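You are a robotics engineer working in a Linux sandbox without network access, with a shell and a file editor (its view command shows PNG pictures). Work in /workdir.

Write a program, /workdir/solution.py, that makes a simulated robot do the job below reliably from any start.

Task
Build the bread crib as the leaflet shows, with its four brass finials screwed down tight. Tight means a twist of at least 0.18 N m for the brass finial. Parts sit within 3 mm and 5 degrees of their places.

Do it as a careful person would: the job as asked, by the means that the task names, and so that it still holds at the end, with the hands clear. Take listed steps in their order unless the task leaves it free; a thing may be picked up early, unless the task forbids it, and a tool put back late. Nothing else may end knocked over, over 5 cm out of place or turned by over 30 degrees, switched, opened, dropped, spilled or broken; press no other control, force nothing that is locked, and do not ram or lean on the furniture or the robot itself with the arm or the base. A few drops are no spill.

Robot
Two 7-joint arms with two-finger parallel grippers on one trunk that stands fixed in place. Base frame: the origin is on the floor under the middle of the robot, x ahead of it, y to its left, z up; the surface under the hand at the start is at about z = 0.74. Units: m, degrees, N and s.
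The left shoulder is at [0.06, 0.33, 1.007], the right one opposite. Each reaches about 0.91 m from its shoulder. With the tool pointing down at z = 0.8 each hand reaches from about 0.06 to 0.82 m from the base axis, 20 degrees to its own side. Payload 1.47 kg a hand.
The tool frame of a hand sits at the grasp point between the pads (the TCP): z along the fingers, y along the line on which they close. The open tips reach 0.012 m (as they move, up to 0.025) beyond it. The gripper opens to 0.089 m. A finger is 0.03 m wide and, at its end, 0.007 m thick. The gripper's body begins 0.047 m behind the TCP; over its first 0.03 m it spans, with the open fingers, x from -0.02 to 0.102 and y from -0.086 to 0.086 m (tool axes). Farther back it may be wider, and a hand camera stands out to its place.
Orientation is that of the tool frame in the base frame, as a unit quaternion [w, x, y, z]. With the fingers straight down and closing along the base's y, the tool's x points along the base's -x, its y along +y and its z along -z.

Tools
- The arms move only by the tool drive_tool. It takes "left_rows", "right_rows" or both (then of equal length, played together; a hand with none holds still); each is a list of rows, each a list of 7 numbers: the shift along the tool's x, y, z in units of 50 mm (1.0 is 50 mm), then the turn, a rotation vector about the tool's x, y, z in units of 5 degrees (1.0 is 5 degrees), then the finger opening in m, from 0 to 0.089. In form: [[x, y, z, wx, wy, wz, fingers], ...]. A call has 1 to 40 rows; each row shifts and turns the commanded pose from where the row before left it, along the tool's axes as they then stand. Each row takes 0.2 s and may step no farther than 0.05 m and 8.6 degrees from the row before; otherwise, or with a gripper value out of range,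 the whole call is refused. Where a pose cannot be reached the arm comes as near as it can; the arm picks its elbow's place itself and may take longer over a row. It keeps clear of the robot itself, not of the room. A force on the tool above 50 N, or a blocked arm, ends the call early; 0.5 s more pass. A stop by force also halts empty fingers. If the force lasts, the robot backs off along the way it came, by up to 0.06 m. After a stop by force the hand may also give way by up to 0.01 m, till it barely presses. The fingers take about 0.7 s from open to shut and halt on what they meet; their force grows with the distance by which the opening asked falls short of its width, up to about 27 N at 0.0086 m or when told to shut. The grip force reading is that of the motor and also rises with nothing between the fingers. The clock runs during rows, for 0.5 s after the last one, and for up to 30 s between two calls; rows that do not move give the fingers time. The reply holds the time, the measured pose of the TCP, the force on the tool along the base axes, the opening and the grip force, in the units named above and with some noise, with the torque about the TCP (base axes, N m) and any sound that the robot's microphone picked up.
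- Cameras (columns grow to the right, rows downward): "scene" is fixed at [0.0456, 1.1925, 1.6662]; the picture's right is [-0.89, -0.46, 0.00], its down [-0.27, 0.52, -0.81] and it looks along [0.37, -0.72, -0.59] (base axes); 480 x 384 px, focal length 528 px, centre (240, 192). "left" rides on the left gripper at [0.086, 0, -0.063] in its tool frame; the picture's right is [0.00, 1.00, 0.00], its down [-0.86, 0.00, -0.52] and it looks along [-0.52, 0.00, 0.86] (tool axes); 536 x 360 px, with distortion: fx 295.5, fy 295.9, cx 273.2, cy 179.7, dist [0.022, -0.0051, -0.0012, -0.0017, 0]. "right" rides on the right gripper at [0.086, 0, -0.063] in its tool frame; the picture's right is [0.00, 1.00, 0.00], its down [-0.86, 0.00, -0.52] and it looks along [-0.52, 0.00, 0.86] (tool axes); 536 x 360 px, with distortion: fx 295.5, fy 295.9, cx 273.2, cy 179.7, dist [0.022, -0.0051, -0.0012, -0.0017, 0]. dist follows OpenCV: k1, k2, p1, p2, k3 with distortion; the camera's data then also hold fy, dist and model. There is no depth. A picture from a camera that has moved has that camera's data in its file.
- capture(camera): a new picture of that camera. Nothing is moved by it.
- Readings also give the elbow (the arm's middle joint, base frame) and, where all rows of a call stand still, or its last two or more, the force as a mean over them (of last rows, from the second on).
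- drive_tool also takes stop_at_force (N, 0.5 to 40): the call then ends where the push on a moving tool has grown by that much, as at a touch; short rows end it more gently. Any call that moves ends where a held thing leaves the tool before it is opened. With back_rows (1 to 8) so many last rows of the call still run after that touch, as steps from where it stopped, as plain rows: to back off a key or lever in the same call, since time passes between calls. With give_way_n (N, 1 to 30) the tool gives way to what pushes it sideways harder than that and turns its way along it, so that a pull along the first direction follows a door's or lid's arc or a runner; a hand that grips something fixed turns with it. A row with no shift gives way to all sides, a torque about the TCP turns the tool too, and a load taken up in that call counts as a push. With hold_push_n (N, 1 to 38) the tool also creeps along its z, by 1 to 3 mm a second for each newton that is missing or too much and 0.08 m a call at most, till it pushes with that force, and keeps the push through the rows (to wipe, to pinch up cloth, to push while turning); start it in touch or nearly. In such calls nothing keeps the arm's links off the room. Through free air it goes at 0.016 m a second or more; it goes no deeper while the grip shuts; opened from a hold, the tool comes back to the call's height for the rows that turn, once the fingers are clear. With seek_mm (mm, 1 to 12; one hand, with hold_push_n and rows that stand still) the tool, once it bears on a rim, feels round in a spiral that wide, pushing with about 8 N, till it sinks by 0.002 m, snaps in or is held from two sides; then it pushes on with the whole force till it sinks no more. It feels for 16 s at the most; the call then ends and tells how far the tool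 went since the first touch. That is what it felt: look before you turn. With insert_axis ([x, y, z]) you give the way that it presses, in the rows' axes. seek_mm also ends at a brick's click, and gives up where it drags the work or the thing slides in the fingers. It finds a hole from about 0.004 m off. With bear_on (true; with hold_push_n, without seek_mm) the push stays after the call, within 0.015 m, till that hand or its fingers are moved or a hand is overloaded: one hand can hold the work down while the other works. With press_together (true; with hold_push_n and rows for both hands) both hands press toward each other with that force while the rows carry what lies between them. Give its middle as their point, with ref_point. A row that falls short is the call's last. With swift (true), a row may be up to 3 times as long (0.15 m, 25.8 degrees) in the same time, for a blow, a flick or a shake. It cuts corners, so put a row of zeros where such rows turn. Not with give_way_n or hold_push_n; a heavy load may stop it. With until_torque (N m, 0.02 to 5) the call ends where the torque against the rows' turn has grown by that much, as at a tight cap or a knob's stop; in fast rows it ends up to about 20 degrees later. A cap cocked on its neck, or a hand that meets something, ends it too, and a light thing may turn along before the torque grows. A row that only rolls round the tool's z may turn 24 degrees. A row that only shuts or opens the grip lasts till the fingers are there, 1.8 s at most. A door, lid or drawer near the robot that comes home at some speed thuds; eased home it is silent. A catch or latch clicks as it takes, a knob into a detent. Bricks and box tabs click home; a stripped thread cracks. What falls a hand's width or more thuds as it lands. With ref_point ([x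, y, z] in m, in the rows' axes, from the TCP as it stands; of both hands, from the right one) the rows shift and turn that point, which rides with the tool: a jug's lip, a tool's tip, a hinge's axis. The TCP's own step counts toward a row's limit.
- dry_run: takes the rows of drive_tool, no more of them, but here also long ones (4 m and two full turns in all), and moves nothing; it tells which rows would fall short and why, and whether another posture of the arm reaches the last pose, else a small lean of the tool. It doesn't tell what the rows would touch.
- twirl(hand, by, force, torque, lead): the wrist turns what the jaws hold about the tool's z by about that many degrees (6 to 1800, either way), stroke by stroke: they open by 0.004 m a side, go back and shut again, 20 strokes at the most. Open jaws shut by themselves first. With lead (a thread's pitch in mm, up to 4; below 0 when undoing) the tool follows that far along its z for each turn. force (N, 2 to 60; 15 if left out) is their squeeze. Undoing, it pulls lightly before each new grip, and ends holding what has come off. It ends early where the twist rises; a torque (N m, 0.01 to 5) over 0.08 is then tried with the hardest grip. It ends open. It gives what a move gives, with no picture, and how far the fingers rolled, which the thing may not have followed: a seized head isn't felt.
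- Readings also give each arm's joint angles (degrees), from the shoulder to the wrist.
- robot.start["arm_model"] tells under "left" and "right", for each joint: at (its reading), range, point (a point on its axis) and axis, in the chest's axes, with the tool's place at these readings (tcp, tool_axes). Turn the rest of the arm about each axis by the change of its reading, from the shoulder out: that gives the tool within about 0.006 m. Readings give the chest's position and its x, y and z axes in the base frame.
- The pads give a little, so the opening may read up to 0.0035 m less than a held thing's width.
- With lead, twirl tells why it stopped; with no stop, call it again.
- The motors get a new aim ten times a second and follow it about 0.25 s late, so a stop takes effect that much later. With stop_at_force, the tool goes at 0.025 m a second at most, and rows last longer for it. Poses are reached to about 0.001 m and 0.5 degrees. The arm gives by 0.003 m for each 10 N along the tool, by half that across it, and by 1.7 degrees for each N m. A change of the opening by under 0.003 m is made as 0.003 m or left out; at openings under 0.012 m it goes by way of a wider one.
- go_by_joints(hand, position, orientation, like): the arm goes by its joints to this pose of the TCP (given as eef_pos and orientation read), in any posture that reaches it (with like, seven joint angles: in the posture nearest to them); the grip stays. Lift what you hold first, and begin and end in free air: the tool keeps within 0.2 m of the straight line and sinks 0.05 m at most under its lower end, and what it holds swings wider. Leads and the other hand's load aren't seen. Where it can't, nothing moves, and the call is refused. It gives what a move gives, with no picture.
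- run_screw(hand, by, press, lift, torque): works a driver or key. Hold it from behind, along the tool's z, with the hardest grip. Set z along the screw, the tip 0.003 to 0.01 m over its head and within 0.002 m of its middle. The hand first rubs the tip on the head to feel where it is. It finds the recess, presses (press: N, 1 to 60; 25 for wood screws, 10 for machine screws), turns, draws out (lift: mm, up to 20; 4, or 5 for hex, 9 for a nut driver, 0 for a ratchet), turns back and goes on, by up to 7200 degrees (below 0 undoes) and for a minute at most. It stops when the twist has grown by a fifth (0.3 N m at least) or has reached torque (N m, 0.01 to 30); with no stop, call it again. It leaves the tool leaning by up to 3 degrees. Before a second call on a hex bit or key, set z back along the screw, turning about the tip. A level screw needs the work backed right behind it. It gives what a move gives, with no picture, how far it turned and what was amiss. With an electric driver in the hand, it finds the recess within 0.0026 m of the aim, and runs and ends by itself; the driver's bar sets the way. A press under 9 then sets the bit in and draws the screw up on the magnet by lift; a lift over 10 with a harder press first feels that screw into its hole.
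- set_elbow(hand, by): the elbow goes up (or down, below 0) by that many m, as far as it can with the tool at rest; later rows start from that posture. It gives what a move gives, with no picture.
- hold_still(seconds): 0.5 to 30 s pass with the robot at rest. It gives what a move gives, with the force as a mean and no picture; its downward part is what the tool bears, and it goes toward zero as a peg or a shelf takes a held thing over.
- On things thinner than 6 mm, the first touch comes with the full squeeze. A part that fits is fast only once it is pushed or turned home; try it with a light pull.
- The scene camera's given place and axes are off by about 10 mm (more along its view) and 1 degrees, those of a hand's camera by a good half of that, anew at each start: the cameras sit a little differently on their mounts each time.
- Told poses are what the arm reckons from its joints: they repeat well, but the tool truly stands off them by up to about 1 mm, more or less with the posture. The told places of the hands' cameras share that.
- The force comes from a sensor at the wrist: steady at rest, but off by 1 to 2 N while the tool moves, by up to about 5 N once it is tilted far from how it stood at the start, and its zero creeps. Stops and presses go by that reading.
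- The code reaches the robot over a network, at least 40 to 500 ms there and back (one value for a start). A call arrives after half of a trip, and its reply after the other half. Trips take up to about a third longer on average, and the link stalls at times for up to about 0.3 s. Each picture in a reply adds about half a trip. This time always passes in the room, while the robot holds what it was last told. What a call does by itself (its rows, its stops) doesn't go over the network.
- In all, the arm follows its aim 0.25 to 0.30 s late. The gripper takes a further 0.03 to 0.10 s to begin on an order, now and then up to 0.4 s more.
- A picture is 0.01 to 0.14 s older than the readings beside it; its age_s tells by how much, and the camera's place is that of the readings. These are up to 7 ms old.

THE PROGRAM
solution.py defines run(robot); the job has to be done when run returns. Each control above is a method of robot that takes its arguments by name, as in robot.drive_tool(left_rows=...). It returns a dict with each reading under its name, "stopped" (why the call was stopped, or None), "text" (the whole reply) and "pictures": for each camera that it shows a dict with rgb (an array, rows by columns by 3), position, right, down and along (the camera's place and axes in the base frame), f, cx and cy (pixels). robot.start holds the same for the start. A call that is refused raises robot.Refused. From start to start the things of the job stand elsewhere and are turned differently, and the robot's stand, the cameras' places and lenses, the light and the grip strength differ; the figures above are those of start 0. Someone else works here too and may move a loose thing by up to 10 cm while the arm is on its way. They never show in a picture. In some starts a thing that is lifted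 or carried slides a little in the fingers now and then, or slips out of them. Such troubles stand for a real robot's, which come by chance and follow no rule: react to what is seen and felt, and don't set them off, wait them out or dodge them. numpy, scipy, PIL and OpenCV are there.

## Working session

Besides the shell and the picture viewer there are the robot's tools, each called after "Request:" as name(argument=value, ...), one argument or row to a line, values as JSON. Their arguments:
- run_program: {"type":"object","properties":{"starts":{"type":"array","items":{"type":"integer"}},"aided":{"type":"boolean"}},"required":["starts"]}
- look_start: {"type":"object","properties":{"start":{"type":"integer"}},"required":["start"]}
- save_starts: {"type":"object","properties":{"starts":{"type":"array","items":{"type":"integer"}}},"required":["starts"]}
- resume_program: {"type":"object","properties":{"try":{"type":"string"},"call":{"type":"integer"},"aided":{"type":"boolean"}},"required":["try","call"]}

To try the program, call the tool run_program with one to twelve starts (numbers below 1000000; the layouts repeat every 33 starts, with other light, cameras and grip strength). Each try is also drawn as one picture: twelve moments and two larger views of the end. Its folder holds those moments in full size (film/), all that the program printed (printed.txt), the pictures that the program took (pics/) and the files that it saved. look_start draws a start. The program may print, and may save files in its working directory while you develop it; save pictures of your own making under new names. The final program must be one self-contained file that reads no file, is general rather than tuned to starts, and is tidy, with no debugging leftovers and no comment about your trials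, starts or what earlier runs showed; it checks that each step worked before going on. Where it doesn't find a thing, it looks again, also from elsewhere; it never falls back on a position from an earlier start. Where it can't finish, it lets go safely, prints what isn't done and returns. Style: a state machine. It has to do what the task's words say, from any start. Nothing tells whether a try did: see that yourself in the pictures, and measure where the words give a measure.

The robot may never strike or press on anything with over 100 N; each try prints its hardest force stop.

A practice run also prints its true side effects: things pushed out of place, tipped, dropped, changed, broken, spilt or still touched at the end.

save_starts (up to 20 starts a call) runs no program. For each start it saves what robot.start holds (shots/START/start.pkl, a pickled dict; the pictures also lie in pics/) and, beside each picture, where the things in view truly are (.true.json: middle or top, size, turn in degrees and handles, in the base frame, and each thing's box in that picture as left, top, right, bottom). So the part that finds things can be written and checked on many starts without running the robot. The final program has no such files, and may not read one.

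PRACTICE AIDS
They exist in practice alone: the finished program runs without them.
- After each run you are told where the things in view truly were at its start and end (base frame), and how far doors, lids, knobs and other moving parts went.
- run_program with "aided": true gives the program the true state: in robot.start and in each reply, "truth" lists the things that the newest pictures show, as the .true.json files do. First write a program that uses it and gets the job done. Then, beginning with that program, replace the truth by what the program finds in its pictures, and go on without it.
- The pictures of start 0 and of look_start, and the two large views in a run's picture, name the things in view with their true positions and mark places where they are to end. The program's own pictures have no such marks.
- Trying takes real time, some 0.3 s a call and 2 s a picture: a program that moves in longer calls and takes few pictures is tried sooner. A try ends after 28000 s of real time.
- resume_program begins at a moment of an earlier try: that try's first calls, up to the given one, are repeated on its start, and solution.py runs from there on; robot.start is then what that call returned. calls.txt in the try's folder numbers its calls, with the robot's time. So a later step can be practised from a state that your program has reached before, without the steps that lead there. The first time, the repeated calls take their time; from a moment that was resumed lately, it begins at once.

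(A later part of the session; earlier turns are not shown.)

```bash
cd /workdir && cat src/p3_shapes.py src/p4_view.py
```

```text
# ---------------------------------------------------------------- shapes

TABLE, BLACK, OAK, WALNUT, ASH, BRASS, COPPER, GREEN, PAPER = range(9)
RING = np.array([(np.cos(angle), np.sin(angle), 0) for angle in np.radians(np.arange(7.5, 360, 15))])


class Piece:
    """A convex body of one material, with points strewn along its edges and round its holes.

    It is given in mm. A hole is (x, y, diameter) and shows as a dark disc in the top and the bottom face.
    """

    def __init__(self, material, corners, holes=()):
        self.material, self.corners = material, np.array(corners) / 1000
        low, high = self.corners.min(axis=0), self.corners.max(axis=0)
        self.box = np.array(list(itertools.product(*zip(low, high))))
        hull = ConvexHull(self.corners)
        self.planes, self.triangles = np.unique(hull.equations.round(6), axis=0), self.corners[hull.simplices]
        samples = []
        for face, others in enumerate(hull.neighbors):
            for k, other in enumerate(others):
                one, two = hull.equations[[face, other], :3]
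                if face < other and one @ two < 0.9999:
                    start, end = np.delete(self.triangles[face], k, axis=0)
                    count = int(np.ceil(norm(end - start) / 0.004))
                    samples += [(start + (end - start) * (n + 0.5) / count, end - start, one, two)
                                for n in range(count)]
        edge_count = len(samples)
        for (x, y, diameter), (z, face) in itertools.product(holes, [(high[2], UP), (low[2], -UP)]):
            samples += [((x / 1000, y / 1000, z) + diameter / 2000 * out, np.cross(UP, out), face, -out)
                        for out in RING[::2]]
        self.points, self.tangents, self.one, self.two = np.array(samples).transpose(1, 0, 2)
        self.rims = np.arange(len(samples)) >= edge_count

    @cached_property
    def skin(self):
        """Points all over the surface."""
        points = []
        for triangle in self.triangles:
            count = int(norm(triangle - np.roll(triangle, 1, axis=0)).max() / 0.005) + 1
            shares = [(i, j, count - i - j) for i in range(count + 1) for j in range(count + 1 - i)]
            points.append(np.array(shares) @ triangle / count)
        points = np.vstack(points)
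        return points[np.unique(np.round(points / 0.004), axis=0, return_index=True)[1]]

    def contour(self, eye):
        """The points on the outline as seen from the eye, the outward normals there, and which are on holes."""
        rays = (self.points - eye) / norm(self.points - eye)[:, None]
        one, two = np.sum(self.one * rays, axis=1), np.sum(self.two * rays, axis=1)
        on = np.where(self.rims, one < -0.4, one * two < 0)
        normals = np.cross(rays[on], self.tangents[on])
        outward = np.where(self.rims[:, None], self.two, self.one + self.two)[on]
        return self.points[on], normals * np.sign(np.sum(normals * outward, axis=1))[:, None], self.rims[on]

    def entry(self, eye, rays):
        """How far each ray runs till it enters the body."""
        closing = rays @ self.planes[:, :3].T
        runs = -(self.planes[:, :3] @ eye + self.planes[:, 3]) / np.where(closing == 0, 1e-12, closing)
        enter, leave = np.where(closing < 0, runs, 0).max(axis=1), np.where(closing >= 0, runs, np.inf).min(axis=1)
        return np.where(enter < leave, enter, np.inf)


def block(material, xs, ys, zs, holes=()):
    return Piece(material, list(itertools.product(xs, ys, zs)), holes)


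def slab(material, length, width, height, holes=()):
    """A block about its middle, with bevelled top edges."""
    return Piece(material, [(x * (length / 2 - inset), y * (width / 2 - inset), z) for x in (-1, 1) for y in (-1, 1)
                            for inset, z in [(0, -height / 2), (0, height / 2 - 3), (3, height / 2)]], holes)


def drum(material, rings, x=0.0, y=0.0, holes=()):
    """A turned body from (height, diameter) pairs."""
    return Piece(material, np.vstack([(x, y, z) + diameter / 2 * RING for z, diameter in rings]), holes)


@dataclass(eq=False)
class Kind:
    """A kind of thing, as pieces about its middle."""
    name: str
    pieces: list
    bulk: int = None                # how many of the pieces make up its footprint, if not all
    rests: tuple = (np.eye(4),)     # the turns in which it can stand or lie, in the order of their use
    yaw_range: float = 90.0         # how far it may be turned about the vertical, up to its symmetry
    round: bool = False             # a turned part, about its z
    two_ended: bool = False         # either end may be up
    grip: float = 0.0               # how far above its middle the pads hold it when it stands
    offsets: tuple = (0.0,)         # how far from its middle, either way, they may hold it when it lies

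    @property
    def material(self):
        return self.pieces[0].material

    @cached_property
    def corners(self):
        return np.vstack([piece.corners for piece in self.pieces[:self.bulk]])

    @cached_property
    def size(self):
        return np.ptp(self.corners, axis=0)

    @property
    def width(self):
        return self.size[1]

    @property
    def long_axis(self):
        return 2 if self.round else 0

    def resting(self, x, y, turned):
        """The pose on the table at this place."""
        return shift(x, y, TABLE_Z - apply(turned, self.corners)[:, 2].min()) @ turned


SPINDLE_SPOTS = [(-52, -52), (0, -52), (52, -52), (104, 0), (52, 52), (0, 52), (-52, 52), (-104, 0)]
ROD_SPOTS = [(-104, -52), (104, -52), (104, 52), (-104, 52)]

BASE = Kind("base", [slab(OAK, 250, 146, 24, [(*spot, 12.4) for spot in SPINDLE_SPOTS])]
            + [drum(COPPER, [(12, 5.6), (111, 5.6)], *spot) for spot in ROD_SPOTS]
            + [drum(BRASS, [(111, 6), (122.5, 6)], *spot) for spot in ROD_SPOTS], bulk=1)
ROD = Kind("rod", [drum(COPPER, [(-55, 6), (55, 6)])], round=True, grip=0.012)
RACK = Kind("rack", [slab(GREEN, 172, 84, 30)])
LEAFLET = Kind("leaflet", [Piece(PAPER, [(x + back, y, z) for x, z in [(-76, -133), (70, 133)]
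                                         for y in (-210, 210) for back in (0, 6)]),
                           block(PAPER, (-74, 114), (-210, 210), (-133, -129))], bulk=1, yaw_range=40)
ROUND_RESTS = (np.eye(4), turn(y=90))
RAIL_RESTS = (np.eye(4), turn(y=90), turn(x=90), turn(x=180))
SPINDLE = Kind("spindle", [drum(ASH, [(-59, 8.5), (-56, 12), (56, 12), (59, 8.5)])],
               rests=ROUND_RESTS, round=True, two_ended=True, grip=0.043, offsets=(0.0, 0.022, 0.043))
POST = Kind("post", [drum(WALNUT, [(-42, 25.5), (42, 25.5)], holes=[(0, 0, 8.5)])],
            rests=ROUND_RESTS, round=True, two_ended=True, grip=0.031, offsets=(0.0, 0.026))
FINIAL = Kind("finial", [drum(BRASS, [(-14, 21.5), (-11.5, 21.5), (-8, 15)]),
                         drum(BRASS, [(-8, 15), (-3.5, 25), (7, 25), (11.8, 19.5), (14.3, 8)])],
              rests=(*ROUND_RESTS, turn(x=180)), round=True, grip=0.003, offsets=(0.0, 0.008))
LONG_RAIL = Kind("long rail", [block(OAK, xs, (-12, 12), (-8, top), holes) for xs, top, holes in [
    ((-128, -117), 8, []), ((-117, -91.3), 0, [(-104, 0, 6.7)]),
    ((-91.3, 91.3), 8, [(x, 0, 12.2) for x in (-52, 0, 52)]),
    ((91.3, 117), 0, [(104, 0, 6.7)]), ((117, 128), 8, [])]], rests=RAIL_RESTS, offsets=(0.0, 0.026, 0.052, 0.078))
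SHORT_RAIL = Kind("short rail", [block(OAK, xs, (-12, 12), (bottom, 8), holes) for xs, bottom, holes in [
    ((-76, -65), -8, []), ((-65, -39.3), 0, [(-52, 0, 6.7)]), ((-39.3, 39.3), -8, [(0, 0, 12.2)]),
    ((39.3, 65), 0, [(52, 0, 6.7)]), ((65, 76), -8, [])]], rests=RAIL_RESTS, offsets=(0.0, 0.026, 0.052))
RAILS = (LONG_RAIL, SHORT_RAIL)
FINGER = Kind("finger", [Piece(BLACK, [(side * x, y, z) for side in (-1, 1) for x, y, z in [
    (12, 0, 1), (12, 7, 1), (16.5, 0, -11), (16.5, 8, -11), (17, 0, -70), (17, 18, -70)]])])


@dataclass(eq=False)
class Seat:
    """A place for a part in its host's frame. The part first meets the host when it is the entry above it."""
    kind: Kind
    pose: np.ndarray
    entry: float = 0.0
    filled: bool = False
    fast: bool = False              # a rail is pressed home, a finial is screwed tight
    cost: float = 0.0               # of bringing the part on from here, if it is only put by

    @property
    def done(self):
        return self.filled and (self.fast or self.kind in (SPINDLE, POST))


def crib_seats():
    """The seats in the leaflet's order."""
    return ([Seat(SPINDLE, shift(x / 1000, y / 1000, 0.052), 0.019) for x, y in SPINDLE_SPOTS]
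            + [Seat(POST, shift(x / 1000, y / 1000, 0.054), 0.111) for x, y in ROD_SPOTS]
            + [Seat(LONG_RAIL, shift(0, y, 0.104), 0.027) for y in (-0.052, 0.052)]
            + [Seat(SHORT_RAIL, shift(x, 0, 0.104) @ turn(z=90), 0.019) for x in (-0.104, 0.104)]
            + [Seat(FINIAL, shift(x / 1000, y / 1000, 0.126), 0.011) for x, y in ROD_SPOTS])


def rack_seats():
    return [Seat(SPINDLE, shift(x, y, 0.049), 0.025) for x in (-0.069, -0.023, 0.023, 0.069) for y in (-0.026, 0.026)]


@dataclass(eq=False)
class Thing:
    """A thing in its pose, with its seats."""
    kind: Kind
    pose: np.ndarray
    seats: list = field(default_factory=list)

    def bodies(self):
        members = [(self.kind, self.pose)] + [(seat.kind, self.pose @ seat.pose) for seat in self.seats if seat.filled]
        return [(piece, pose) for kind, pose in members for piece in kind.pieces]

    def corners(self):
        return apply(self.pose, self.kind.corners)

    def skin(self):
        return np.vstack([apply(pose, piece.skin) for piece, pose in self.bodies()])

    @property
    def width(self):
        """Its size along the y of the frame that its pose is given in."""
        return self.kind.size[np.abs(self.pose[1, :3]).argmax()]

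    def overlaps(self, other):
        return any(np.all(np.abs(apply(invert(one.pose), two.pose[:3, 3])) < one.kind.size / 2)
                   for one, two in [(self, other), (other, self)])


def tip_reach(opening):
    """How far the fingertips stand beyond the TCP."""
    return np.sqrt(0.055 ** 2 - (opening / 2 - 0.009) ** 2) - 0.0299


def fingers(tool, opening):
    return [Thing(FINGER, tool @ turn(z=angle) @ shift(0, opening / 2, tip_reach(opening))) for angle in (0, 180)]
# ---------------------------------------------------------------- pictures

# For each material, in units of the table's colour: its usual colour, and its ranges of warmth, greenness and light.
COLOURS = np.array([(1, 1, 1), (0.35, 0.35, 0.35), (1.9, 1.45, 0.9), (0.95, 0.7, 0.45), (1.7, 1.5, 1.1),
                    (1.3, 1.05, 0.45), (1.35, 0.85, 0.25), (1.1, 1.2, 0.87), (1.8, 1.7, 1.5)])
RANGES = {BLACK: [(-0.4, 0.3), (-0.2, 0.2), (-9.0, -0.85)],
          OAK: [(0.58, 1.10), (-0.005, 0.06), (-0.5, 2.0)],
          WALNUT: [(0.40, 0.95), (-0.10, -0.022), (-1.2, 0.3)],
          ASH: [(0.28, 0.52), (0.0, 0.065), (-0.1, 2.0)],
          BRASS: [(0.40, 3.00), (0.075, 0.70), (-1.6, 2.0)],
          COPPER: [(1.00, 2.50), (0.02, 0.35), (-1.0, 0.4)],
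          GREEN: [(0.08, 0.40), (0.10, 0.25), (-0.8, 1.0)],
          PAPER: [(0.08, 0.50), (-0.03, 0.04), (0.2, 2.0)]}
FRINGES = np.array([0.12, 0.025, 0.25])
CONTRAST = np.eye(3) - 0.8 / 3
BORDER = 7


def leverage(frame, points, pulls):
    """How six small changes of a frame move its points along the pulls."""
    points, pulls = apply(invert(frame), points), pulls @ frame[:3, :3]
    return np.hstack([pulls, np.radians(np.cross(points, pulls))])


class View:
    """A picture of a hand camera, freed of distortion."""

    def __init__(self, arm, picture):
        self.arm, self.tool = arm, arm.pose
        self.fingers = fingers(self.tool, arm.width)
        self.held = [Thing(arm.part.kind, self.tool @ arm.part.pose)] if arm.part else []
        self.lens = np.array([[picture["f"], 0, picture["cx"] - 0.5],
                              [0, picture["fy"], picture["cy"] - 0.5], [0, 0, 1]])
        self.told = shift(*picture["position"])
        self.told[:3, :3] = Rotation.from_matrix(np.transpose([picture[axis] for axis in (
            "right", "down", "along")])).as_matrix()
        self.rgb = cv2.undistort(cv2.GaussianBlur(picture["rgb"].astype(np.float32), (0, 0), 0.6),
                                 self.lens, np.asarray(picture["dist"]))

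    @property
    def camera(self):
        return self.told @ nudge(self.arm.camera_error)

    @cached_property
    def likeness(self):
        """For each material a picture of how well the pixels fit it, from 0 to 1."""
        red, green, blue = cv2.split(np.log(cv2.GaussianBlur(self.rgb, (0, 0), 0.7) / self.arm.table_colour + 0.03))
        features = [red - blue, green - red + 0.38 * (red - blue), green]
        maps = np.zeros((len(COLOURS), *red.shape), np.float16)
        for material, ranges in RANGES.items():
            misfit = [np.maximum(low - value, value - high) / fringe
                      for value, (low, high), fringe in zip(features, ranges, FRINGES)]
            maps[material] = np.clip(1 - np.max(misfit, axis=0), 0, 1)
        return maps

    def uncovered(self, bodies):
        """A picture that is 1 where neither these bodies nor the fingers are in the way."""
        mask = np.zeros(self.rgb.shape[:2], np.uint8)
        for piece, pose in bodies:
            corners = self.project(apply(pose, piece.corners))
            if corners.min() > -1e4:
                cv2.fillConvexPoly(mask, cv2.convexHull(np.round(corners).astype(np.int32)), 1)
        free = (1 - cv2.dilate(mask, np.ones((3, 3)))) * (1 - self.likeness[BLACK])
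        return np.pad(free[BORDER:-BORDER, BORDER:-BORDER].astype(np.float32), BORDER)

    def project(self, points):
        """The pixels of these points; those behind the camera land far outside."""
        seen = apply(invert(self.camera), points) @ self.lens.T
        return np.where(seen[..., 2:] > 0.01, seen[..., :2] / np.maximum(seen[..., 2:], 0.01), -1e4)

    def shows(self, pixels):
        return np.all((pixels > BORDER) & (pixels < np.array(self.rgb.shape[1::-1]) - BORDER), axis=-1)

    def cast(self, pixels, things):
        """For each pixel the depth and the number of the first body there, and the materials by these numbers."""
        camera = self.camera
        rays = np.c_[pixels, np.ones(len(pixels))] @ np.linalg.inv(self.lens).T @ camera[:3, :3].T
        bodies = [body for thing in dict.fromkeys(things + self.held + self.fingers) for body in thing.bodies()]
        depth, hit = np.full(len(pixels), np.inf), np.full(len(pixels), -1)
        for number, (piece, pose) in enumerate(bodies):
            corners = self.project(apply(pose, piece.box))
            near = np.flatnonzero(np.all((pixels >= corners.min(axis=0)) & (pixels <= corners.max(axis=0)), axis=1)
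                                  | (corners.min() <= -1e4))
            if len(near):
                entry = piece.entry(apply(invert(pose), camera[:3, 3]), rays[near] @ pose[:3, :3])
                first = entry < depth[near]
                depth[near[first]], hit[near[first]] = entry[first], number
        return depth, hit, np.array([piece.material for piece, _ in bodies] + [TABLE])

    def outline(self, thing, others):
        """The visible outline of a thing: points, pulls in pixels a metre, pixels, outward ways, both materials."""
        camera = self.camera
        points, normals, owners = [], [], []
        for number, (piece, pose) in enumerate(thing.bodies()):
            on, out, rim = piece.contour(apply(invert(pose), camera[:3, 3]))
            points.append(apply(pose, on))
            normals.append(out @ pose[:3, :3].T)
            owners.append(np.c_[np.full(len(on), number), rim])
        points, normals, (owners, rims) = np.vstack(points), np.vstack(normals), np.vstack(owners).T
        pixels = self.project(points)
        points, normals, owners, rims, pixels = (
            values[self.shows(pixels)] for values in (points, normals, owners, rims, pixels))
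        depths = apply(invert(camera), points)[:, 2]
        normals /= norm(normals @ camera[:3, :2])[:, None]
        across = normals @ camera[:3, :2]
        behind, hits, materials = self.cast(np.vstack([pixels - 0.7 * across, pixels + 2.5 * across]), [thing, *others])
        inside, outside = hits.reshape(2, -1)
        beyond = np.where(rims, BLACK, materials[outside])
        good = (inside == owners) & (beyond != materials[owners]) & np.where(
            rims, outside == owners, behind[len(points):] > depths - 0.002)
        return (points[good], (normals * self.lens[0, 0] / depths[:, None])[good], pixels[good], across[good],
                materials[owners][good], beyond[good])

    def edges(self, thing, others, reach):
        """The outline's points and pulls, and how many pixels farther out the picture has each edge (or NaN)."""
        points, pulls, pixels, across, inner, outer = self.outline(thing, others)
        if not len(points):
            return points, pulls, np.zeros(0)
        offsets = np.arange(-reach - 4, reach + 5)
        grid = (pixels[:, None] + offsets[:, None] * across[:, None]).astype(np.float32)
        colours = cv2.remap(self.rgb, grid[..., 0], grid[..., 1], cv2.INTER_LINEAR) / self.arm.table_colour
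        steps = COLOURS[inner] - COLOURS[outer]
        probes = steps @ CONTRAST
        level = np.einsum("nkc,nc->nk", colours, probes / np.sum(probes * steps, axis=1, keepdims=True))
        fall = np.where(self.shows(grid[:, 3:-3]), level[:, 2:-4] - level[:, 4:-2], 0)
        before, peak, after = fall[:, :-2], fall[:, 1:-1], fall[:, 2:]
        merit = np.sqrt(np.clip(peak, 0, 0.5)) * np.exp(-0.5 * (offsets[4:-4] / reach) ** 2)
        columns, lines = np.clip(np.round(grid).astype(int), 0, np.array(self.rgb.shape[1::-1]) - 1).transpose(2, 0, 1)
        like = self.likeness[inner[:, None], lines, columns]
        within = np.max([like[:, k:k + 2 * reach + 1] for k in range(3)], axis=0)
        merit *= (peak >= before) & (peak > after) & (peak > 0.1) & (within > 0.1)
        merit *= 0.5 + within - 0.7 * like[:, 8:]
        best = np.arange(len(points)), merit.argmax(axis=1)
        fine = (after - before)[best] / np.maximum(2 * (2 * peak - before - after)[best], 1e-6)
        return points, pulls, np.where(merit[best] > 0, offsets[4:-4][best[1]] + fine, np.nan)

    def bore_vote(self, finial, others):
        """1 if the bore in a finial's foot shows as a dark spot, -1 if it should and does not, else 0."""
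        spots = apply(finial.pose, np.vstack([-0.0125 * UP, 0.007 * RING - 0.014 * UP]))
        pixels, ray = self.project(spots), spots[0] - self.camera[:3, 3]
        if ray @ finial.pose[:3, 2] < 0.5 * norm(ray) or self.cast(pixels[:1], [finial, *others])[1][0] != 0:
            return 0
        light = map_coordinates(self.rgb.sum(axis=2), pixels.T[::-1], order=1)
        return np.sign(0.55 * np.median(light[1:]) - light[0])


def fit(thing, views, others, play, frame=None, reaches=(10, 5, 3, 3), camera_play=None, unseen=0.0):
    """Moves a thing so that its outline lies on the edges in the views. Returns the share of it that does,
    in the direction in which the least of it does; a direction in which the views show none counts as unseen.

    The play says how far the thing may be off, as six small changes of the frame. With a camera play, the
    cameras' places on the hands are corrected too.
    """
    frame = shift(*thing.pose[:3, 3]) if frame is None else frame
    start = invert(frame) @ thing.pose
    arms = list(dict.fromkeys(view.arm for view in views)) if camera_play else []
    stiffness = np.diag(np.concatenate([play, *len(arms) * [camera_play]]) ** -2.0)
    change = np.concatenate([np.zeros(6), *(arm.camera_error for arm in arms)])
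    for reach in reaches:
        rows, gaps = [], []
        for view in views:
            points, pulls, gap = view.edges(thing, others, reach)
            rows.append(np.hstack([leverage(frame @ nudge(change[:6]), points, pulls)]
                                  + [leverage(view.camera, points, -pulls) * (arm is view.arm) for arm in arms]))
            gaps.append(gap)
        rows, gaps, step = np.vstack(rows), np.nan_to_num(np.concatenate(gaps), nan=1e3), np.zeros_like(change)
        for scale in np.geomspace(reach / 2, reach / 5, 6):
            weighted = rows.T / (1 + ((gaps - rows @ step) / scale) ** 2) ** 2 / (2 * scale) ** 2
            step = np.linalg.solve(weighted @ rows + stiffness, weighted @ gaps - stiffness @ change)
        change = change + step
        thing.pose = frame @ nudge(change[:6]) @ start
        for arm, error in zip(arms, change[6:].reshape(-1, 6)):
            arm.camera_error = error
    ways = rows[:, :2] / norm(rows[:, :3])[:, None]
    met = ways[np.abs(gaps - rows @ step) < 1.3]
    shares = np.linalg.solve(ways.T @ ways + np.eye(2), met.T @ met + unseen * np.eye(2))
    return float(np.linalg.eigvals(shares).real.min())


# ---------------------------------------------------------------- searching the table

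CELL = 0.003
MAP_CORNER, MAP_SHAPE = np.array([0.14, -0.78, TABLE_Z + CELL]), (300, 520)
AXES = np.array([(turn(z=yaw) @ turn(y=-rise))[:3, 0] for rise in range(0, 91, 6)
                 for yaw in np.arange(0, 360 if rise else 180, 5 / max(np.cos(np.radians(rise)), 0.01))])
ON_TABLE = (0.006, 0.006, 0.0002, 0.2, 0.2, 6.0)
LEVEL = (0.006, 0.006, 0.006, 0.2, 0.2, 12.0)
ANYHOW = (0.006, 0.006, 0.006, 12.0, 12.0, 12.0)


def table_colour(views):
    """The table's colour to this camera: that of the bluer half of what lies before the robot."""
    spots = [(x, y, TABLE_Z) for x in np.arange(0.35, 0.8, 0.01) for y in np.arange(-0.42, 0.42, 0.01)]
    colours = []
    for view in views:
        pixels = view.project(spots)
        pixels = pixels[view.shows(pixels) & (pixels[:, 1] < 0.6 * len(view.rgb))].astype(int)
        colours.append(view.rgb[pixels[:, 1], pixels[:, 0]])
    colours = np.vstack(colours) + 1
    warmth = colours[:, 0] / colours[:, 2]
    return np.median(colours[warmth < np.percentile(warmth, 65)], axis=0)


def plan_views(views, known, material, heights, doubt):
    """For each height a map of how much the views show this material there, apart from the known things.

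    The doubt counts like so many more views that do not show it.
    """
    slabs = [kind.pieces[0] for kind in (BASE, RACK) if kind.material != material]
    bodies = [(piece, pose) for thing in known for piece, pose in thing.bodies() if piece not in slabs]
    sums = np.zeros((len(heights), *MAP_SHAPE, 2), np.float32)
    for view in views:
        mask = view.uncovered(bodies)
        picture, lens = np.dstack([view.likeness[material] * mask, mask]), view.lens @ invert(view.camera)[:3]
        for layer, height in zip(sums, heights):
            warp = lens @ [[0, CELL, MAP_CORNER[0]], [CELL, 0, MAP_CORNER[1]], [0, 0, height], [0, 0, 1]]
            layer += cv2.warpPerspective(picture, warp, MAP_SHAPE[::-1], flags=cv2.INTER_LINEAR | cv2.WARP_INVERSE_MAP)
    return sums[..., 0] / (sums[..., 1] + doubt)


def stamp(corners):
    """A filter that answers to this footprint with nothing of its kind around it."""
    half = int(np.abs(corners[:, :2]).max() / CELL) + 6
    inside = np.zeros((2 * half + 1, 2 * half + 1), np.uint8)
    cv2.fillConvexPoly(inside, cv2.convexHull(np.int32(16 * (corners[:, 1::-1] / CELL + half))), 1, shift=4)
    around = cv2.dilate(inside, np.ones((9, 9))) - cv2.dilate(inside, np.ones((3, 3)))
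    return np.float32(inside / inside.sum() - around / around.sum())


def guesses(kind, count, views, known):
    """The likeliest poses of things that stand upright on the table, by colour and footprint."""
    corners = apply(kind.resting(0, 0, np.eye(4)), kind.corners)
    corners = corners[corners[:, 2] < TABLE_Z + 0.13]
    heights = np.arange(TABLE_Z + 0.001 + 0.7 * np.ptp(corners[:, 2]), TABLE_Z, -0.03)
    evidence = plan_views(views, known, kind.material, heights, doubt=0.2).mean(axis=0)
    steps = 1 if kind.round else int(np.clip(200 * kind.size.max(), 6, 45))
    yaws = np.linspace(-kind.yaw_range, kind.yaw_range, steps, endpoint=False)
    scores = np.array([cv2.filter2D(evidence, -1, stamp(apply(turn(z=yaw), corners)), borderType=cv2.BORDER_REPLICATE)
                       for yaw in yaws])
    best = scores.max(axis=0)
    peaks = np.argwhere((best == cv2.dilate(best, np.ones((15, 15)))) & (best > 0.2))
    peaks = sorted(peaks, key=lambda peak: -best[tuple(peak)])[:count]
    return [kind.resting(*MAP_CORNER[:2] + CELL * peak, turn(z=yaws[scores[:, peak[0], peak[1]].argmax()]))
            for peak in peaks]


def find(kind, count, views, known, least=0.45):
    """Up to so many things of a kind that stand upright on the table, apart from the known things."""
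    things = [Thing(kind, pose) for pose in guesses(kind, count + 2, views, known)]
    shares = {thing: fit(thing, views, known, ON_TABLE, reaches=(6, 4, 3)) for thing in things}
    found = []
    for thing in sorted(things, key=shares.get, reverse=True):
        if shares[thing] > least and not any(thing.overlaps(other) for other in found + known):
            found.append(thing)
    return found[:count]


def sightings(kind, views, known):
    """Yields the middle and the axis of what looks like a part that lies or leans anyhow, the likeliest first."""
    heights = MAP_CORNER[2] + CELL * np.arange(52)
    evidence = gaussian_filter(plan_views(views, known, kind.material, heights, doubt=1.0), kind.width / 5 / CELL)
    evidence = evidence.transpose(1, 2, 0)
    cells = np.argwhere(evidence > max(0.15, 0.4 * evidence.max()))
    cells = cells[::len(cells) // 5000 + 1]
    line = np.linspace(-0.45, 0.45, 11)[:, None] * kind.size[kind.long_axis] / CELL
    scores = np.array([map_coordinates(evidence, (cells[:, None] + line * axis).T, order=0).mean(axis=0)
                       for axis in AXES])
    while scores.max(initial=0) > 0.15:
        axis, cell = np.unravel_index(scores.argmax(), scores.shape)
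        yield MAP_CORNER + CELL * cells[cell], AXES[axis]
        scores[:, CELL * norm(cells - cells[cell]) < 0.06] = 0


def levelled(kind, turned):
    """The nearest turn in which a part rests on a level top, if there is one near."""
    if kind.round and abs(turned[2, 2]) < 0.7:
        level = pointing(turned[:3, 2] * (1, 1, 0)) @ turn(y=90)
        return level if abs(turned[2, 2]) < 0.15 else None
    axis = np.abs(turned[2, :3]).argmax()
    lean = np.cross(turned[:3, axis] * np.sign(turned[2, axis]), UP)
    return turn(*np.degrees(lean)) @ turned if norm(lean) < 0.15 else None


def identify(kind, middle, axis, views, known):
    """The part that fits a sighting best, and the share of its outline that the views bear out."""
    def rated(part, play):
        share = fit(part, views, known, play, reaches=(5, 3, 3))
        return share + (0.08 * sum(view.bore_vote(part, known) for view in views) if kind is FINIAL else 0)

    if kind is FINIAL:
        turns = [np.eye(4), turn(x=180)] + [turn(z=yaw) @ turn(y=90) for yaw in range(0, 360, 45)]
    else:
        turns = [pointing(axis) @ turn(y=90)] if kind.round else [
            pointing(axis) @ turn(x=roll) for roll in range(0, 360, 45)]
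    shares = {}
    for turned in turns:
        part = Thing(kind, shift(*middle) @ turned)
        fit(part, views, known, ANYHOW, reaches=(14, 10, 6))
        shares[part] = rated(part, ANYHOW)
    part = max(shares, key=shares.get)
    if (level := levelled(kind, shift(*-part.pose[:3, 3]) @ part.pose)) is not None:
        part = Thing(kind, shift(*part.pose[:3, 3]) @ level)
        fit(part, views, known, LEVEL, reaches=(5, 3))
        gap = min(part.corners()[:, 2].min() - TABLE_Z - np.array([0, BASE.size[2]]), key=abs)
        part.pose = shift(z=-gap * (abs(gap) < 0.003)) @ part.pose
        shares[part] = rated(part, ON_TABLE) + 0.08
    return max(shares.items(), key=lambda entry: entry[1])
```

```bash
cd /workdir && cat src/dev.py build.py lg2.py tr.py t14.py ed.py t11.py; ls runs | tail -30; ls runs/029_start47
```

```text
# ---- development only: records every call, logs states and fits
import pickle as _pickle, time as _time, traceback as _tb, os as _os
np.set_printoptions(precision=1, suppress=True, linewidth=200)
def _pack(r):
    r = dict(r)
    if r.get("pictures"):
        r["pictures"] = {k: {**p, "rgb": None} for k, p in r["pictures"].items()}
    return r
class _S: log = None; n = 0; t = 0; job = None; hook = None
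def _log(*a):
    print(f"[{_S.n} {_S.t:.0f}]", *a, file=_S.log, flush=True)
class _Recorder:
    def __init__(self, robot):
        self.robot, self.start, self.Refused = robot, robot.start, robot.Refused
        self.file = open("record.pkl", "wb") if type(robot).__name__ != "Replay" else None; self.put("start", {}, robot.start)
    def put(self, name, args, reply):
        if self.file: _pickle.dump((name, args, _pack(reply)), self.file); self.file.flush()
    def __getattr__(self, name):
        def call(**args):
            _S.n += 1
            try: reply = getattr(self.robot, name)(**args)
            except self.Refused as e:
                self.put(name, args, {"refused": str(e)}); raise
            _S.t = reply.get("t", _S.t)
            extra = [l for l in reply["text"].split("\n") if "sound" in l or "heard" in l]
            if extra or name == "twirl" or "seek_mm" in args or (name == "set_elbow" and reply["stopped"]): _log("   ", name, reply["stopped"], extra, {k: v for k, v in reply.items() if not k.startswith(("left", "right", "chest", "stopped", "text", "t", "pictures"))})
            if "until_torque" in args:
                s = "left" if "left_rows" in args else "right"; _log("    stroke", len(args[s + "_rows"]), reply[s + "_force"], reply[s + "_torque"], reply[s + "_eef_pos"][2], (reply["stopped"] or "")[:18])
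            self.put(name, args, reply); return reply
        return call
_fit = fit
def fit(thing, views, *a, **k):
    before = thing.pose.copy(); share = _fit(thing, views, *a, **k)
    if a[1] is not ANYHOW and (len(views) < 8 or thing.kind is BASE or k.get("reaches") == (4, 3)):
        f = k.get("frame"); f = shift(*before[:3, 3]) if f is None else f
        d = invert(f) @ thing.pose @ invert(before) @ f
        _log("    fit", "held" if "frame" in k else "", thing.kind.name, f"{share:.2f}", d[:3, 3] * 1000, rotation_of(d))
    if _S.hook: _S.hook(thing, views, a, k, share, before)
    return share
_identify = identify
def identify(kind, middle, axis, *a):
    part, share = _identify(kind, middle, axis, *a)
    _log("    identify", kind.name, f"{share:.2f}", middle * 1000, "->", part.pose[:3, 3] * 1000, f"lean {lean_of(part.pose):.0f} yaw {heading(part.pose[:3, kind.long_axis]):.0f}")
    return part, share
_lower = Arm.lower
def _l(self, target, *st, **k):
    r = _lower(self, target, *st, **k); e = self.pose @ invert(self.aim)
    _log("    lower", r, f"h {self.height_over(target)*1000:.1f} e", (self.pose - self.aim)[:3, 3] * 1000, rotation_of(e), "F", self.reading("force"), "J", [round(self.reading("joint angles")[i]) for i in (2, 6)])
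    return r
Arm.lower = _l
def _wrap(name):
    f = getattr(Job, name)
    def g(self):
        _S.job = self; a = self.arm; c = _time.process_time()
        if name not in ("choose", "approach", "grasp", "align", "insert"): _log(name, a.side, f"w {a.width:.4f}")
        try: nxt = f(self)
        except Exception as e:
            _log("!!", name, repr(e)); raise
        if name in ("choose", "carry") and self.move and nxt.__name__ in ("approach", "align", "insert"):
            m = self.move; _log("    ->", m.arm.side, (self.part or m.arm.part).kind.name, f"cost {m.cost:.1f} open {m.opening:.3f}", (m.tool[:3, 3] * 1000).round(), m.arm.polar(m.tool)[3:], m.goal and ("crib" if m.goal[0] is self.crib else "SPARE"), f"cpu {_time.process_time()-c:.0f}")
        if name == "survey":
            _log("    ", [(t.kind.name, *(t.pose[:2, 3] * 1000).round().astype(int).tolist(), round(lean_of(t.pose))) for t in self.things()])
        return nxt
    g.__name__ = name; setattr(Job, name, g)
for _n in _STATES: _wrap(_n)
if _NOSCREW:
    def screw(self):
        self.arm.part, self.seat.filled, self.seat.fast = None, True, True
        self.arm.drive([self.arm.aim @ turn(z=40)])
        self.arm.set_fingers(0.036); return self.choose
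    Job.screw = screw
_run = run
def run(robot):
    _S.log = _S.log or open("log.txt", "w")
    t = _time.time()
    try: _run(_Recorder(robot))
    finally: print("real", round(_time.time() - t), "cpu", round(_time.process_time()), "sim", _S.t)
import sys,re
parts=[open(f'/workdir/src/{n}').read().strip('\n') for n in ('p1_geo.py','p2_arm.py','p3_shapes.py','p4_view.py','p5_plan.py','p6_job.py')]
s='\n\n\n'.join(parts)+'\n'
if 'final' not in sys.argv:
    job=parts[-1]
    states=sorted(set(re.findall(r'(?:return|state =|else) \(?self\.(\w+)\b(?![\.\(\[])',job))&set(re.findall(r'def (\w+)\(self\):',job)))
    s+=f'\n\n_STATES={states}\n_NOSCREW={"noscrew" in sys.argv}\n'+open('/workdir/src/dev.py').read()
    for a in sys.argv[1:]:
        if a.endswith('.py'): s+='\n'+open(a).read()
    print(states)
open('/workdir/solution.py','w').write(s);compile(s,'s','exec')
import sys,re
# the story of each setback
for run in sys.argv[1:]:
    print('==',run);out=[]
    for l in open(f'runs/{run}/log.txt'):
        m=re.match(r'\[(\d+) (\d+)\] +(.*)',l.rstrip())
        if not m: continue
        n,t,b=m.groups();b=re.sub(r'\s+',' ',b).replace('[ ','[').replace(' ]',']').replace('. ',' ').replace('.]',']')
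        if b.startswith('DROP'): out.append(f'\n{n} '+b)
        elif b.startswith('!!') and 'let fall' not in b: out.append(f'\n{n} '+b.replace('Setback','')[:95])
        elif b.startswith('identify'): out.append(f'|{n} id'+re.sub(r'\[.*\] -> ','',b[8:]))
        elif b.startswith('->') and 'SPARE' in b: out.append(f'|{n} spare '+b.split()[2][:5])
        elif b.startswith('->') and ' None ' in b and float(re.search(r'cost (\S+)',b)[1])>3: out.append(f'|{n} pick '+b.split()[2][:5]+re.search(r'cost( \S+)',b)[1])
        elif b.startswith('drive_tool') and 'seek' not in b and 'sank' in b: out.append('|seek')
        elif b.startswith(('unscrew','pull')): out.append('|'+b.split()[0])
    print(' '.join(out).strip())
# truth of the things near the hand for a range of calls: tr.py RUN from to [name]
from dv import *
exec(src('p1_geo.py'))
np.set_printoptions(precision=1,suppress=True,linewidth=200)
rec=load(sys.argv[1]);a,b=int(sys.argv[2]),int(sys.argv[3]);name=sys.argv[4] if len(sys.argv)>4 else ''
for i,(n,ar,r) in list(enumerate(rec))[a:b+1]:
    if 'refused' in r: print(i,n,r);continue
    if n=='capture':
        print(i,'cap',ar['camera'],[(t['name'][-6:],*(np.array(t['centre'])*1000).round(1).tolist(),round(t['tilt']),round(t['yaw'])) for t in truth_of(r) if name and name in t['name']])
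    else:
        s='left' if 'left_rows' in ar or ar.get('hand')=='left' else 'right';rows=ar.get(s+'_rows',[[0]])
        print(i,n,s,len(rows),rows[0][-1],f"t{r['t']:.1f}",np.array(r[s+'_eef_pos'])*1000,'w',r[s+'_grip_width'],'F',r[s+'_force'],(r['stopped'] or '')[:50])
from rp import *
import sys
job,rec,view,caps=job_of(sys.argv[1])
a,b=int(sys.argv[2]),int(sys.argv[3])
ims=[np.clip(view(i).rgb[:,:,::-1],0,255).astype(np.uint8) for i in caps if a<=i<=b]
print(len(ims),job.crib.pose[:3,3],heading(job.crib.pose[:3,0]))
while len(ims)%3: ims.append(ims[0]*0)
cv2.imwrite('view/a.png',np.vstack([np.hstack(ims[i:i+3]) for i in range(0,len(ims),3)]))
def sub(path, old, new):
    path='/workdir/src/'+path
    s=open(path).read(); assert s.count(old)==1,(path,old[:70],s.count(old)); open(path,'w').write(s.replace(old,new))
def between(path, a, b, new):
    path='/workdir/src/'+path
    s=open(path).read(); assert s.count(a)==1,(a,s.count(a)); i=s.index(a); j=s.index(b,i+1) if b else len(s); open(path,'w').write(s[:i]+new+s[j:])
# offline planner test: t11.py MODE starts...   MODE: plain | stray
from dv import *
import pickle,time
exec(src('p1_geo.py','p2_arm.py','p3_shapes.py','p4_view.py','p5_plan.py','p6_job.py'))
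np.set_printoptions(precision=3,suppress=True,linewidth=200)
W=pickle.load(open('worlds.pkl','rb'))
K={k.name:k for k in (BASE,RACK,LEAFLET,POST,FINIAL,LONG_RAIL,SHORT_RAIL,SPINDLE)}
def world(k):
    r=R();r.start=pickle.load(open(f'shots/{k}/start.pkl','rb'));J=Job(r);J.surveyed=True
    T=[Thing(K[n],p) for n,p in W[k]];J.crib=T[0];J.crib.seats=J.seats;J.fixtures={LEAFLET:T[1],RACK:T[2]}
    J.loose=T[3:]+[Thing(SPINDLE,T[2].pose@s.pose) for s in rack_seats()];return J
def step(J):
    st=J.choose().__name__
    if st=='inspect': return None
    if st=='choose': return '>unseat'
    if st=='shove':
        t0=time.process_time();f=way_out(J.arms,J.part,skin_of(J.things(but=J.part)))
        if not f: raise Setback('no way')
        J.part.pose=shift(*f[1])@J.part.pose
        if not J.in_crib(J.part) and J.part.corners()[:,2].min()<.745 and J.part.kind.round and abs(J.part.pose[2,2])<.9: J.part.pose=J.part.kind.resting(*J.part.pose[:2,3],turn(z=heading(J.part.pose[:3,2]))@turn(y=90))
        return f'>shove{norm(f[1])*1000:.0f}/{f[0].cost:.1f}/{tilt_of(f[0].tool):.0f}[{time.process_time()-t0:.0f}s]'
    if st in('press','regrip'): J.seat.fast=True;return ''
    if st=='pull':
        seat=J.farthest_rod();arm=J.screwing_arm(seat);w=(arm.shoulder-(J.crib.pose@seat.pose)[:3,3])*(1,1,0);J.crib.pose=shift(*w/norm(w)*.015)@J.crib.pose;return 'pull'
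    kind=J.part.kind;a=J.move;J.loose.remove(J.part);J.picks+=1
    b=put(a.arm,a.hold,J.goals,skin_of(J.things()));host,seat=b.goal
    if host is J.crib: seat.filled=True
    else: J.loose.append(Thing(kind,host.pose@seat.pose))
    return f'{kind.name[:2]}:{a.arm.side[0]}{a.cost:.1f}+{b.cost:.1f}/{tilt_of(a.tool):.0f}/{tilt_of(b.tool):.0f}'+('' if host is J.crib else '>rack' if host.kind else f'>T{lean_of(seat.pose):.0f}')
if sys.argv[1]=='plain':
  for k in map(int,sys.argv[2:]):
    J=world(k);t0=time.process_time();out=[]
    while (s:=step(J)) is not None: out.append(s)
    print(k,len([s for s in out if s]),*[s for s in out if '>' in s or 'pull' in s or ':' in s and float(s.split('+')[0][4:])+float(s.split('+')[1].split('/')[0])>4.5],f'[{time.process_time()-t0:.0f}s]',flush=True)
elif sys.argv[1]=='real':
  for k,n,pose in [(9,0,shift(.6648,.1284,.763)@turn(z=-108)@turn(y=72))]:
    J=world(k)
    for s in sorted(J.seats[:8],key=lambda s:norm((J.crib.pose@s.pose-pose)[:2,3]))[:n]: s.filled=True
    sp=[p for p in J.loose if p.kind is SPINDLE];sp.sort(key=lambda p:-p.pose[1,3]-.1*p.pose[0,3])
    for p in sp[:n+1]: J.loose.remove(p)
    J.loose.append(Thing(SPINDLE,pose));out=[]
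    try:
        while any(q.kind is SPINDLE for q in J.loose) and len(out)<30 and (s:=step(J)) is not None: out.append(s)
    except Setback as e: out.append('STUCK '+str(e))
    print(k,*out)
else:
  kind=K[sys.argv[1].replace('_',' ')];where=sys.argv[2]
  for seed in map(int,sys.argv[3:]):
    g=np.random.default_rng(seed);J=world(seed%12)
    order=[s for s in J.seats];first=[s.kind for s in order].index(kind);n=first+g.integers(sum(s.kind is kind for s in order))
    same=[s for s in order if s.kind is kind];g.shuffle(same);order[first:first+len(same)]=same
    for s in order[:n+1]:
        J.loose.remove(next(p for p in J.loose if p.kind is s.kind));s.filled=s.fast=s is not order[n]
    others=[p for p in J.loose if p.kind is kind]
    tree=KDTree(skin_of(J.things()))
    while True:
        rest=turn(z=g.uniform(0,360))@(turn(x=180) if os.environ.get('HEAD') else kind.rests[g.integers(1,len(kind.rests))])
        if where=='table': pose=kind.resting(g.uniform(.3,.8),g.uniform(-.45,.45),rest)
        elif where=='near':
            pose=kind.resting(*apply(J.crib.pose,(g.uniform(-.2,.2),g.uniform(-.15,.15),0))[:2],rest)
            if KDTree(J.crib.skin()).query(Thing(kind,pose).skin())[0].min()>.02: continue
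        elif where=='lean':
            side=g.integers(4);half=BASE.size[[0,1,0,1][side]]/2;other=BASE.size[[1,0,1,0][side]]/2
            L=kind.size[kind.long_axis];r=kind.width/2;run=g.uniform(.55,.9)*L;a=np.degrees(np.arcsin(.024/run))
            pose=J.crib.pose@turn(z=90*side)@shift(half,g.uniform(-other,other),.012)@turn(z=g.uniform(-45,45))@turn(y=a)@shift(run-L/2,0,r+.003)@(turn(y=90) if kind.round else turn(x=90))
        else: pose=shift(z=.0241)@kind.resting(*apply(J.crib.pose,(g.uniform(-.11,.11),g.uniform(-.06,.06),0))[:2],rest)
        p=Thing(kind,pose);sk=p.skin();sk=sk[sk[:,2]>sk[:,2].min()+.004]
        if tree.query(sk)[0].min()>(.002 if where=='lean' else .0035) and (where not in('table','near') or not J.in_crib(p)): break
    J.loose.append(p);t0=time.process_time();out=[]
    try:
        while any(q.kind is kind for q in J.loose) and len(out)<30 and (s:=step(J)) is not None: out.append(s)
    except Setback as e: out.append('STUCK '+str(e))
    print(seed,n,pose[:2,3],f'lean{lean_of(pose):.0f}',*[s for s in out if '>' in s or 'ST' in s or ':' in s and float(s.split('+')[0][4:])>3],f'[{time.process_time()-t0:.0f}s]',flush=True)
027_start22
027_start23
027_start4
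027_start6
027_start7
027_start9
028_start33
028_start34
028_start35
028_start36
028_start37
028_start38
028_start39
028_start40
028_start41
028_start42
028_start43
028_start44
029_start45
029_start46
029_start47
029_start48
029_start49
029_start50
029_start51
029_start52
029_start53
029_start54
029_start55
029_start77
calls.txt
film.png
log.txt
printed.txt
record.pkl
solution.py
```

```bash
cd /workdir && python lg2.py 029_start47 029_start50 028_start44 029_start45 029_start77 029_start51; grep -n "did not close" -B8 runs/029_start47/log.txt | cut -c1-200 | head -60
```

```text
== 029_start47
|seek |263 pick short 8.2 
267 !! grasp ('the fingers did not close on the short rail') |306 id short rail 0.95 [845.1 24.3 747.8] lean 0 yaw 96 |306 pick short 9.4 
310 !! grasp ('the fingers did not close on the short rail') |351 id short rail 0.92 [855.2 23.2 744.3] lean 8 yaw 92 |351 pick short 7.8 
355 !! grasp ('the fingers did not close on the short rail') |395 id short rail 0.91 [863.7 22.8 744.6] lean 11 yaw 88 |395 pick short 7.4 
400 !! grasp ('the fingers did not close on the short rail') |439 id short rail 0.92 [871.5 23 747.8] lean 0 yaw 92 |482 id short rail 0.90 [872.1 49.9 745.1] lean 12 yaw 91 |482 pick short 7.2 
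487 !! grasp ('the fingers did not close on the short rail') |527 id short rail 0.90 [877.7 50.1 747.8] lean 0 yaw 93 |570 id short rail 0.95 [879.5 25 747.8] lean 0 yaw 93 |613 id short rail 0.99 [880.6 -0 747.8] lean 0 yaw 94 |657 id short rail 0.95 [878.7 26.5 747.8] lean 0 yaw 92 |700 id short rail 0.99 [878.6 0.8 747.8] lean 0 yaw 94 |744 id short rail 0.96 [884.3 -24.8 748.1] lean 0 yaw 97 |787 id short rail 0.96 [890.1 -50.1 748.1] lean 0 yaw 100 
787 !! shove ('there is no way to bring a short rail to its place') |828 id short rail 0.96 [890.3 -50.4 748.1] lean 0 yaw 101 
828 !! shove ('there is no way to bring a short rail to its place') |868 id short rail 0.95 [890.2 -50.4 748.2] lean 0 yaw 100 
868 !! shove ('there is no way to bring a short rail to its place')
== 029_start50
|199 pick post 3.5 |230 pick long 6.8 
251 !! grasp ('the fingers did not close on the short rail') |289 id short rail 0.99 [556.4 -214.7 748.1] lean 0 yaw 102 |480 spare finia
== 028_start44
|pull |pull |pull |pull |pull |278 pick post 4.7 |310 pick long 6.3 
331 !! grasp ('the fingers did not close on the short rail') |369 id short rail 1.04 [694.2 -439 747.9] lean 0 yaw 16 |385 pick short 3.8 |601 id finial 0.79 [557 206.1 754] lean 0 yaw 16 |645 id finial 0.79 [525.7 195.9 754] lean 0 yaw 30 |687 id finial 0.84 [555.1 212.9 754] lean 0 yaw 23 |728 id finial 0.82 [585 225.1 754] lean 0 yaw 70 |769 id finial 0.77 [616 214.1 754] lean 0 yaw 60 |810 id finial 0.82 [604.1 182.2 754] lean 0 yaw -31 |854 id finial 0.76 [555.7 208.8 754] lean 0 yaw 40 |896 id finial 0.80 [578 227.3 754] lean 0 yaw 70 |940 id finial 0.81 [566.6 195.8 754] lean 0 yaw 38 |983 id finial 0.81 [592.9 215.6 754] lean 0 yaw 12 |1024 id finial 0.79 [560.7 208.9 754] lean 0 yaw 50 |1073 id finial 0.82 [554.3 198.5 754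] lean 0 yaw 10 |1121 id finial 0.77 [581.9 202.6 754] lean 0 yaw 17 |1165 id finial 0.85 [558 194.3 754] lean 0 yaw 11 |1207 id finial 0.68 [552.1 226.1 752] lean 179 yaw -10
== 029_start45
10 !! survey ('stopped in row 10 (right hand): the force on the tool passed its limit at 68 N (the |454 spare finia
== 029_start77
|pull |pull |pull |pull |pull |pull 
229 !! carry ('there is no place for the spindle as it is held') |231 spare spind |271 id spindle 1.07 [523.4 260.3 799.1] lean 0 yaw 9 |327 pick post 4.5 |358 pick long 6.2 |391 pick short 3.8 |seek 
568 !! carry ('stopped in row 5 (left hand): the held thing left the tool; the commanded pose is no |607 id finial 0.60 [689.3 156.5 755.6] lean 12 yaw 172 |651 id finial 0.59 [718.1 150.4 752.4] lean 90 yaw 78 |651 pick finia 6.7 |657 spare finia 
664 !! release ('the finial is not where it was') |703 id finial 0.69 [349 47.3 752.4] lean 90 yaw -37 |703 pick finia 3.7 |711 spare finia
== 029_start51
149 !! carry ('stopped in row 11 (left hand): the held thing left the tool; the commanded pose is n |187 id spindle 0.80 [662.5 127.7 770] lean 90 yaw -98 |187 pick spind 5.1 |242 pick post 3.9 |256 pick long 3.9 |274 pick long 6.0 |280 spare long |498 spare finia
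237-[257 644]     lower True h 0.5 e [ 0.6 -0.4  0. ] [ 0.2 -0.4  0. ] F [-0.6, -0.3, 1.0] J [-11, 83]
238-[257 644] release left w 0.0241
239-[260 647]     fit  base 0.80 [-0.1  0.3  0.1] [ 0. -0. -0.]
240-[260 647] press left w 0.0440
241-[263 656]     lower False h -0.8 e [ 0.8 -0.7  7.2] [ 0.1 -0.   0.1] F [-4.8, 1.0, 11.1] J [3, 1]
242-[263 656]     -> left short rail cost 8.2 open 0.033 [820.  25. 775.] [-61.9  -6.2  28.8] None cpu 6
243-[265 668]     fit  short rail 0.90 [-1.3 -0.4 -0. ] [ 0.  -0.  -0.2]
244-[266 676]     lower False h -0.2 e [ 1.3  0.3 -0.2] [ 0.1 -0.  -0.3] F [0.7, -0.1, 0.0] J [15, -64]
245:[267 677] !! grasp Setback('the fingers did not close on the short rail')
--
252-[295 728]     fit  finial 0.86 [ 0.4 -0.2  0. ] [-0.   0.  -0.1]
253-[306 763]     fit  short rail 0.89 [-0.2 -0.   0.1] [ 0.1 -0.  -0.1]
254-[306 763]     fit  short rail 0.87 [-0.7  0.  -0.3] [ 0. -0. -0.]
255-[306 763]     identify short rail 0.95 [842.  21. 752.] -> [845.1  24.3 747.8] lean 0 yaw 96
256-[306 763]      [('base', 554, 207, 0), ('leaflet', 953, 202, 0), ('rack', 640, 429, 0), ('finial', 462, 25, 0), ('finial', 636, -183, 0), ('finial', 769, -183, 0), ('finial', 705, -338, 0), ('shor
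257-[306 763]     -> left short rail cost 9.4 open 0.033 [831.  53. 775.] [112.1  -9.1  27.9] None cpu 6
258-[308 776]     fit  short rail 1.00 [-0.8  1.4 -0. ] [ 0.1 -0.   0.1]
259-[309 785]     lower False h -0.5 e [-1.5  0.4 -0.5] [-0.2  0.2  0.2] F [0.5, -0.5, 0.0] J [-6, 97]
260:[310 786] !! grasp Setback('the fingers did not close on the short rail')
--
267-[338 836]     fit  finial 0.83 [-0.5 -0.3  0. ] [-0.  -0.   0.4]
268-[351 873]     fit  short rail 0.80 [-0.9  0.2  0.9] [ 0. -0. -0.]
269-[351 873]     fit  short rail 0.77 [-1.3 -0.1 -0.2] [ 0.   0.  -0.1]
270-[351 873]     identify short rail 0.92 [854.  27. 743.] -> [855.2  23.2 744.3] lean 8 yaw 92
271-[351 873]      [('base', 554, 207, 0), ('leaflet', 953, 203, 0), ('rack', 639, 432, 0), ('finial', 463, 26, 0), ('finial', 636, -183, 0), ('finial', 769, -182, 0), ('finial', 704, -338, 0), ('shor
272-[351 873]     -> left short rail cost 7.8 open 0.033 [837.  27. 776.] [107.7  -8.1  34.2] None cpu 6
273-[353 886]     fit  short rail 1.00 [-1.6 -1.1  0. ] [-0.   0.   0.1]
274-[354 895]     lower False h 0.4 e [0.3 1.6 0.4] [ 0.2  0.1 -0.1] F [0.5, -0.1, -0.1] J [-6, 90]
275:[355 896] !! grasp Setback('the fingers did not close on the short rail')
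--
280-[384 947]     fit  finial 0.85 [0.1 0.1 0. ] [-0.   0.   0.9]
281-[384 947]     fit  finial 0.88 [-0.2  0.   0.1] [-0.   0.  -0.1]
282-[384 947]     fit  finial 0.85 [0.2 0.3 0. ] [-0.   0.   0.1]
283-[395 982]     identify short rail 0.91 [863.  21. 743.] -> [863.7  22.8 744.6] lean 11 yaw 88
284-[395 982]      [('base', 554, 207, 0), ('leaflet', 953, 202, 0), ('rack', 639, 429, 0), ('finial', 462, 26, 0), ('finial', 636, -183, 0), ('finial', 769, -182, 0), ('finial', 704, -338, 0), ('shor
285-[395 982]     -> left short rail cost 7.4 open 0.033 [844.  26. 776.] [-74.1   0.3  34.5] None cpu 6
286-[398 1002]     fit  short rail 0.91 [-0.6  0.1  0. ] [ 0. -0. -0.]
287-[399 1010]     lower False h -0.5 e [ 0.6 -0.7 -0.5] [-0.2 -0.1 -0.1] F [0.1, 0.3, 0.0] J [4, -72]
288:[400 1012] !! grasp Setback('the fingers did not close on the short rail')
--
306-[471 1182]     fit  finial 0.86 [-0.6 -0.1  0. ] [-0.   0.   0.1]
307-[471 1182]     fit  finial 0.90 [-0.   0.4  0.1] [-0.   0.   0.2]
308-[471 1182]     fit  finial 0.82 [-0.5  0.   0. ] [-0.   0.   0.3]
309-[482 1211]     identify short rail 0.90 [869.  51. 743.] -> [872.1  49.9 745.1] lean 12 yaw 91
310-[482 1211]      [('base', 554, 207, 0), ('leaflet', 956, 204, 0), ('rack', 639, 432, 0), ('finial', 462, 26, 0), ('finial', 636, -183, 0), ('finial', 769, -182, 0), ('finial', 704, -338, 0), ('sho
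311-[482 1211]     -> left short rail cost 7.2 open 0.033 [851.  52. 776.] [-72.3   2.1  35.7] None cpu 6
312-[485 1231]     fit  short rail 0.93 [-0.4 -0.1  0. ] [0. 0. 0.]
313-[486 1239]     lower False h -0.2 e [-0.2 -0.1 -0.2] [ 0.1  0.1 -0. ] F [-0.1, 0.2, 0.3] J [2, -66]
314:[487 1240] !! grasp Setback('the fingers did not close on the short rail')
```

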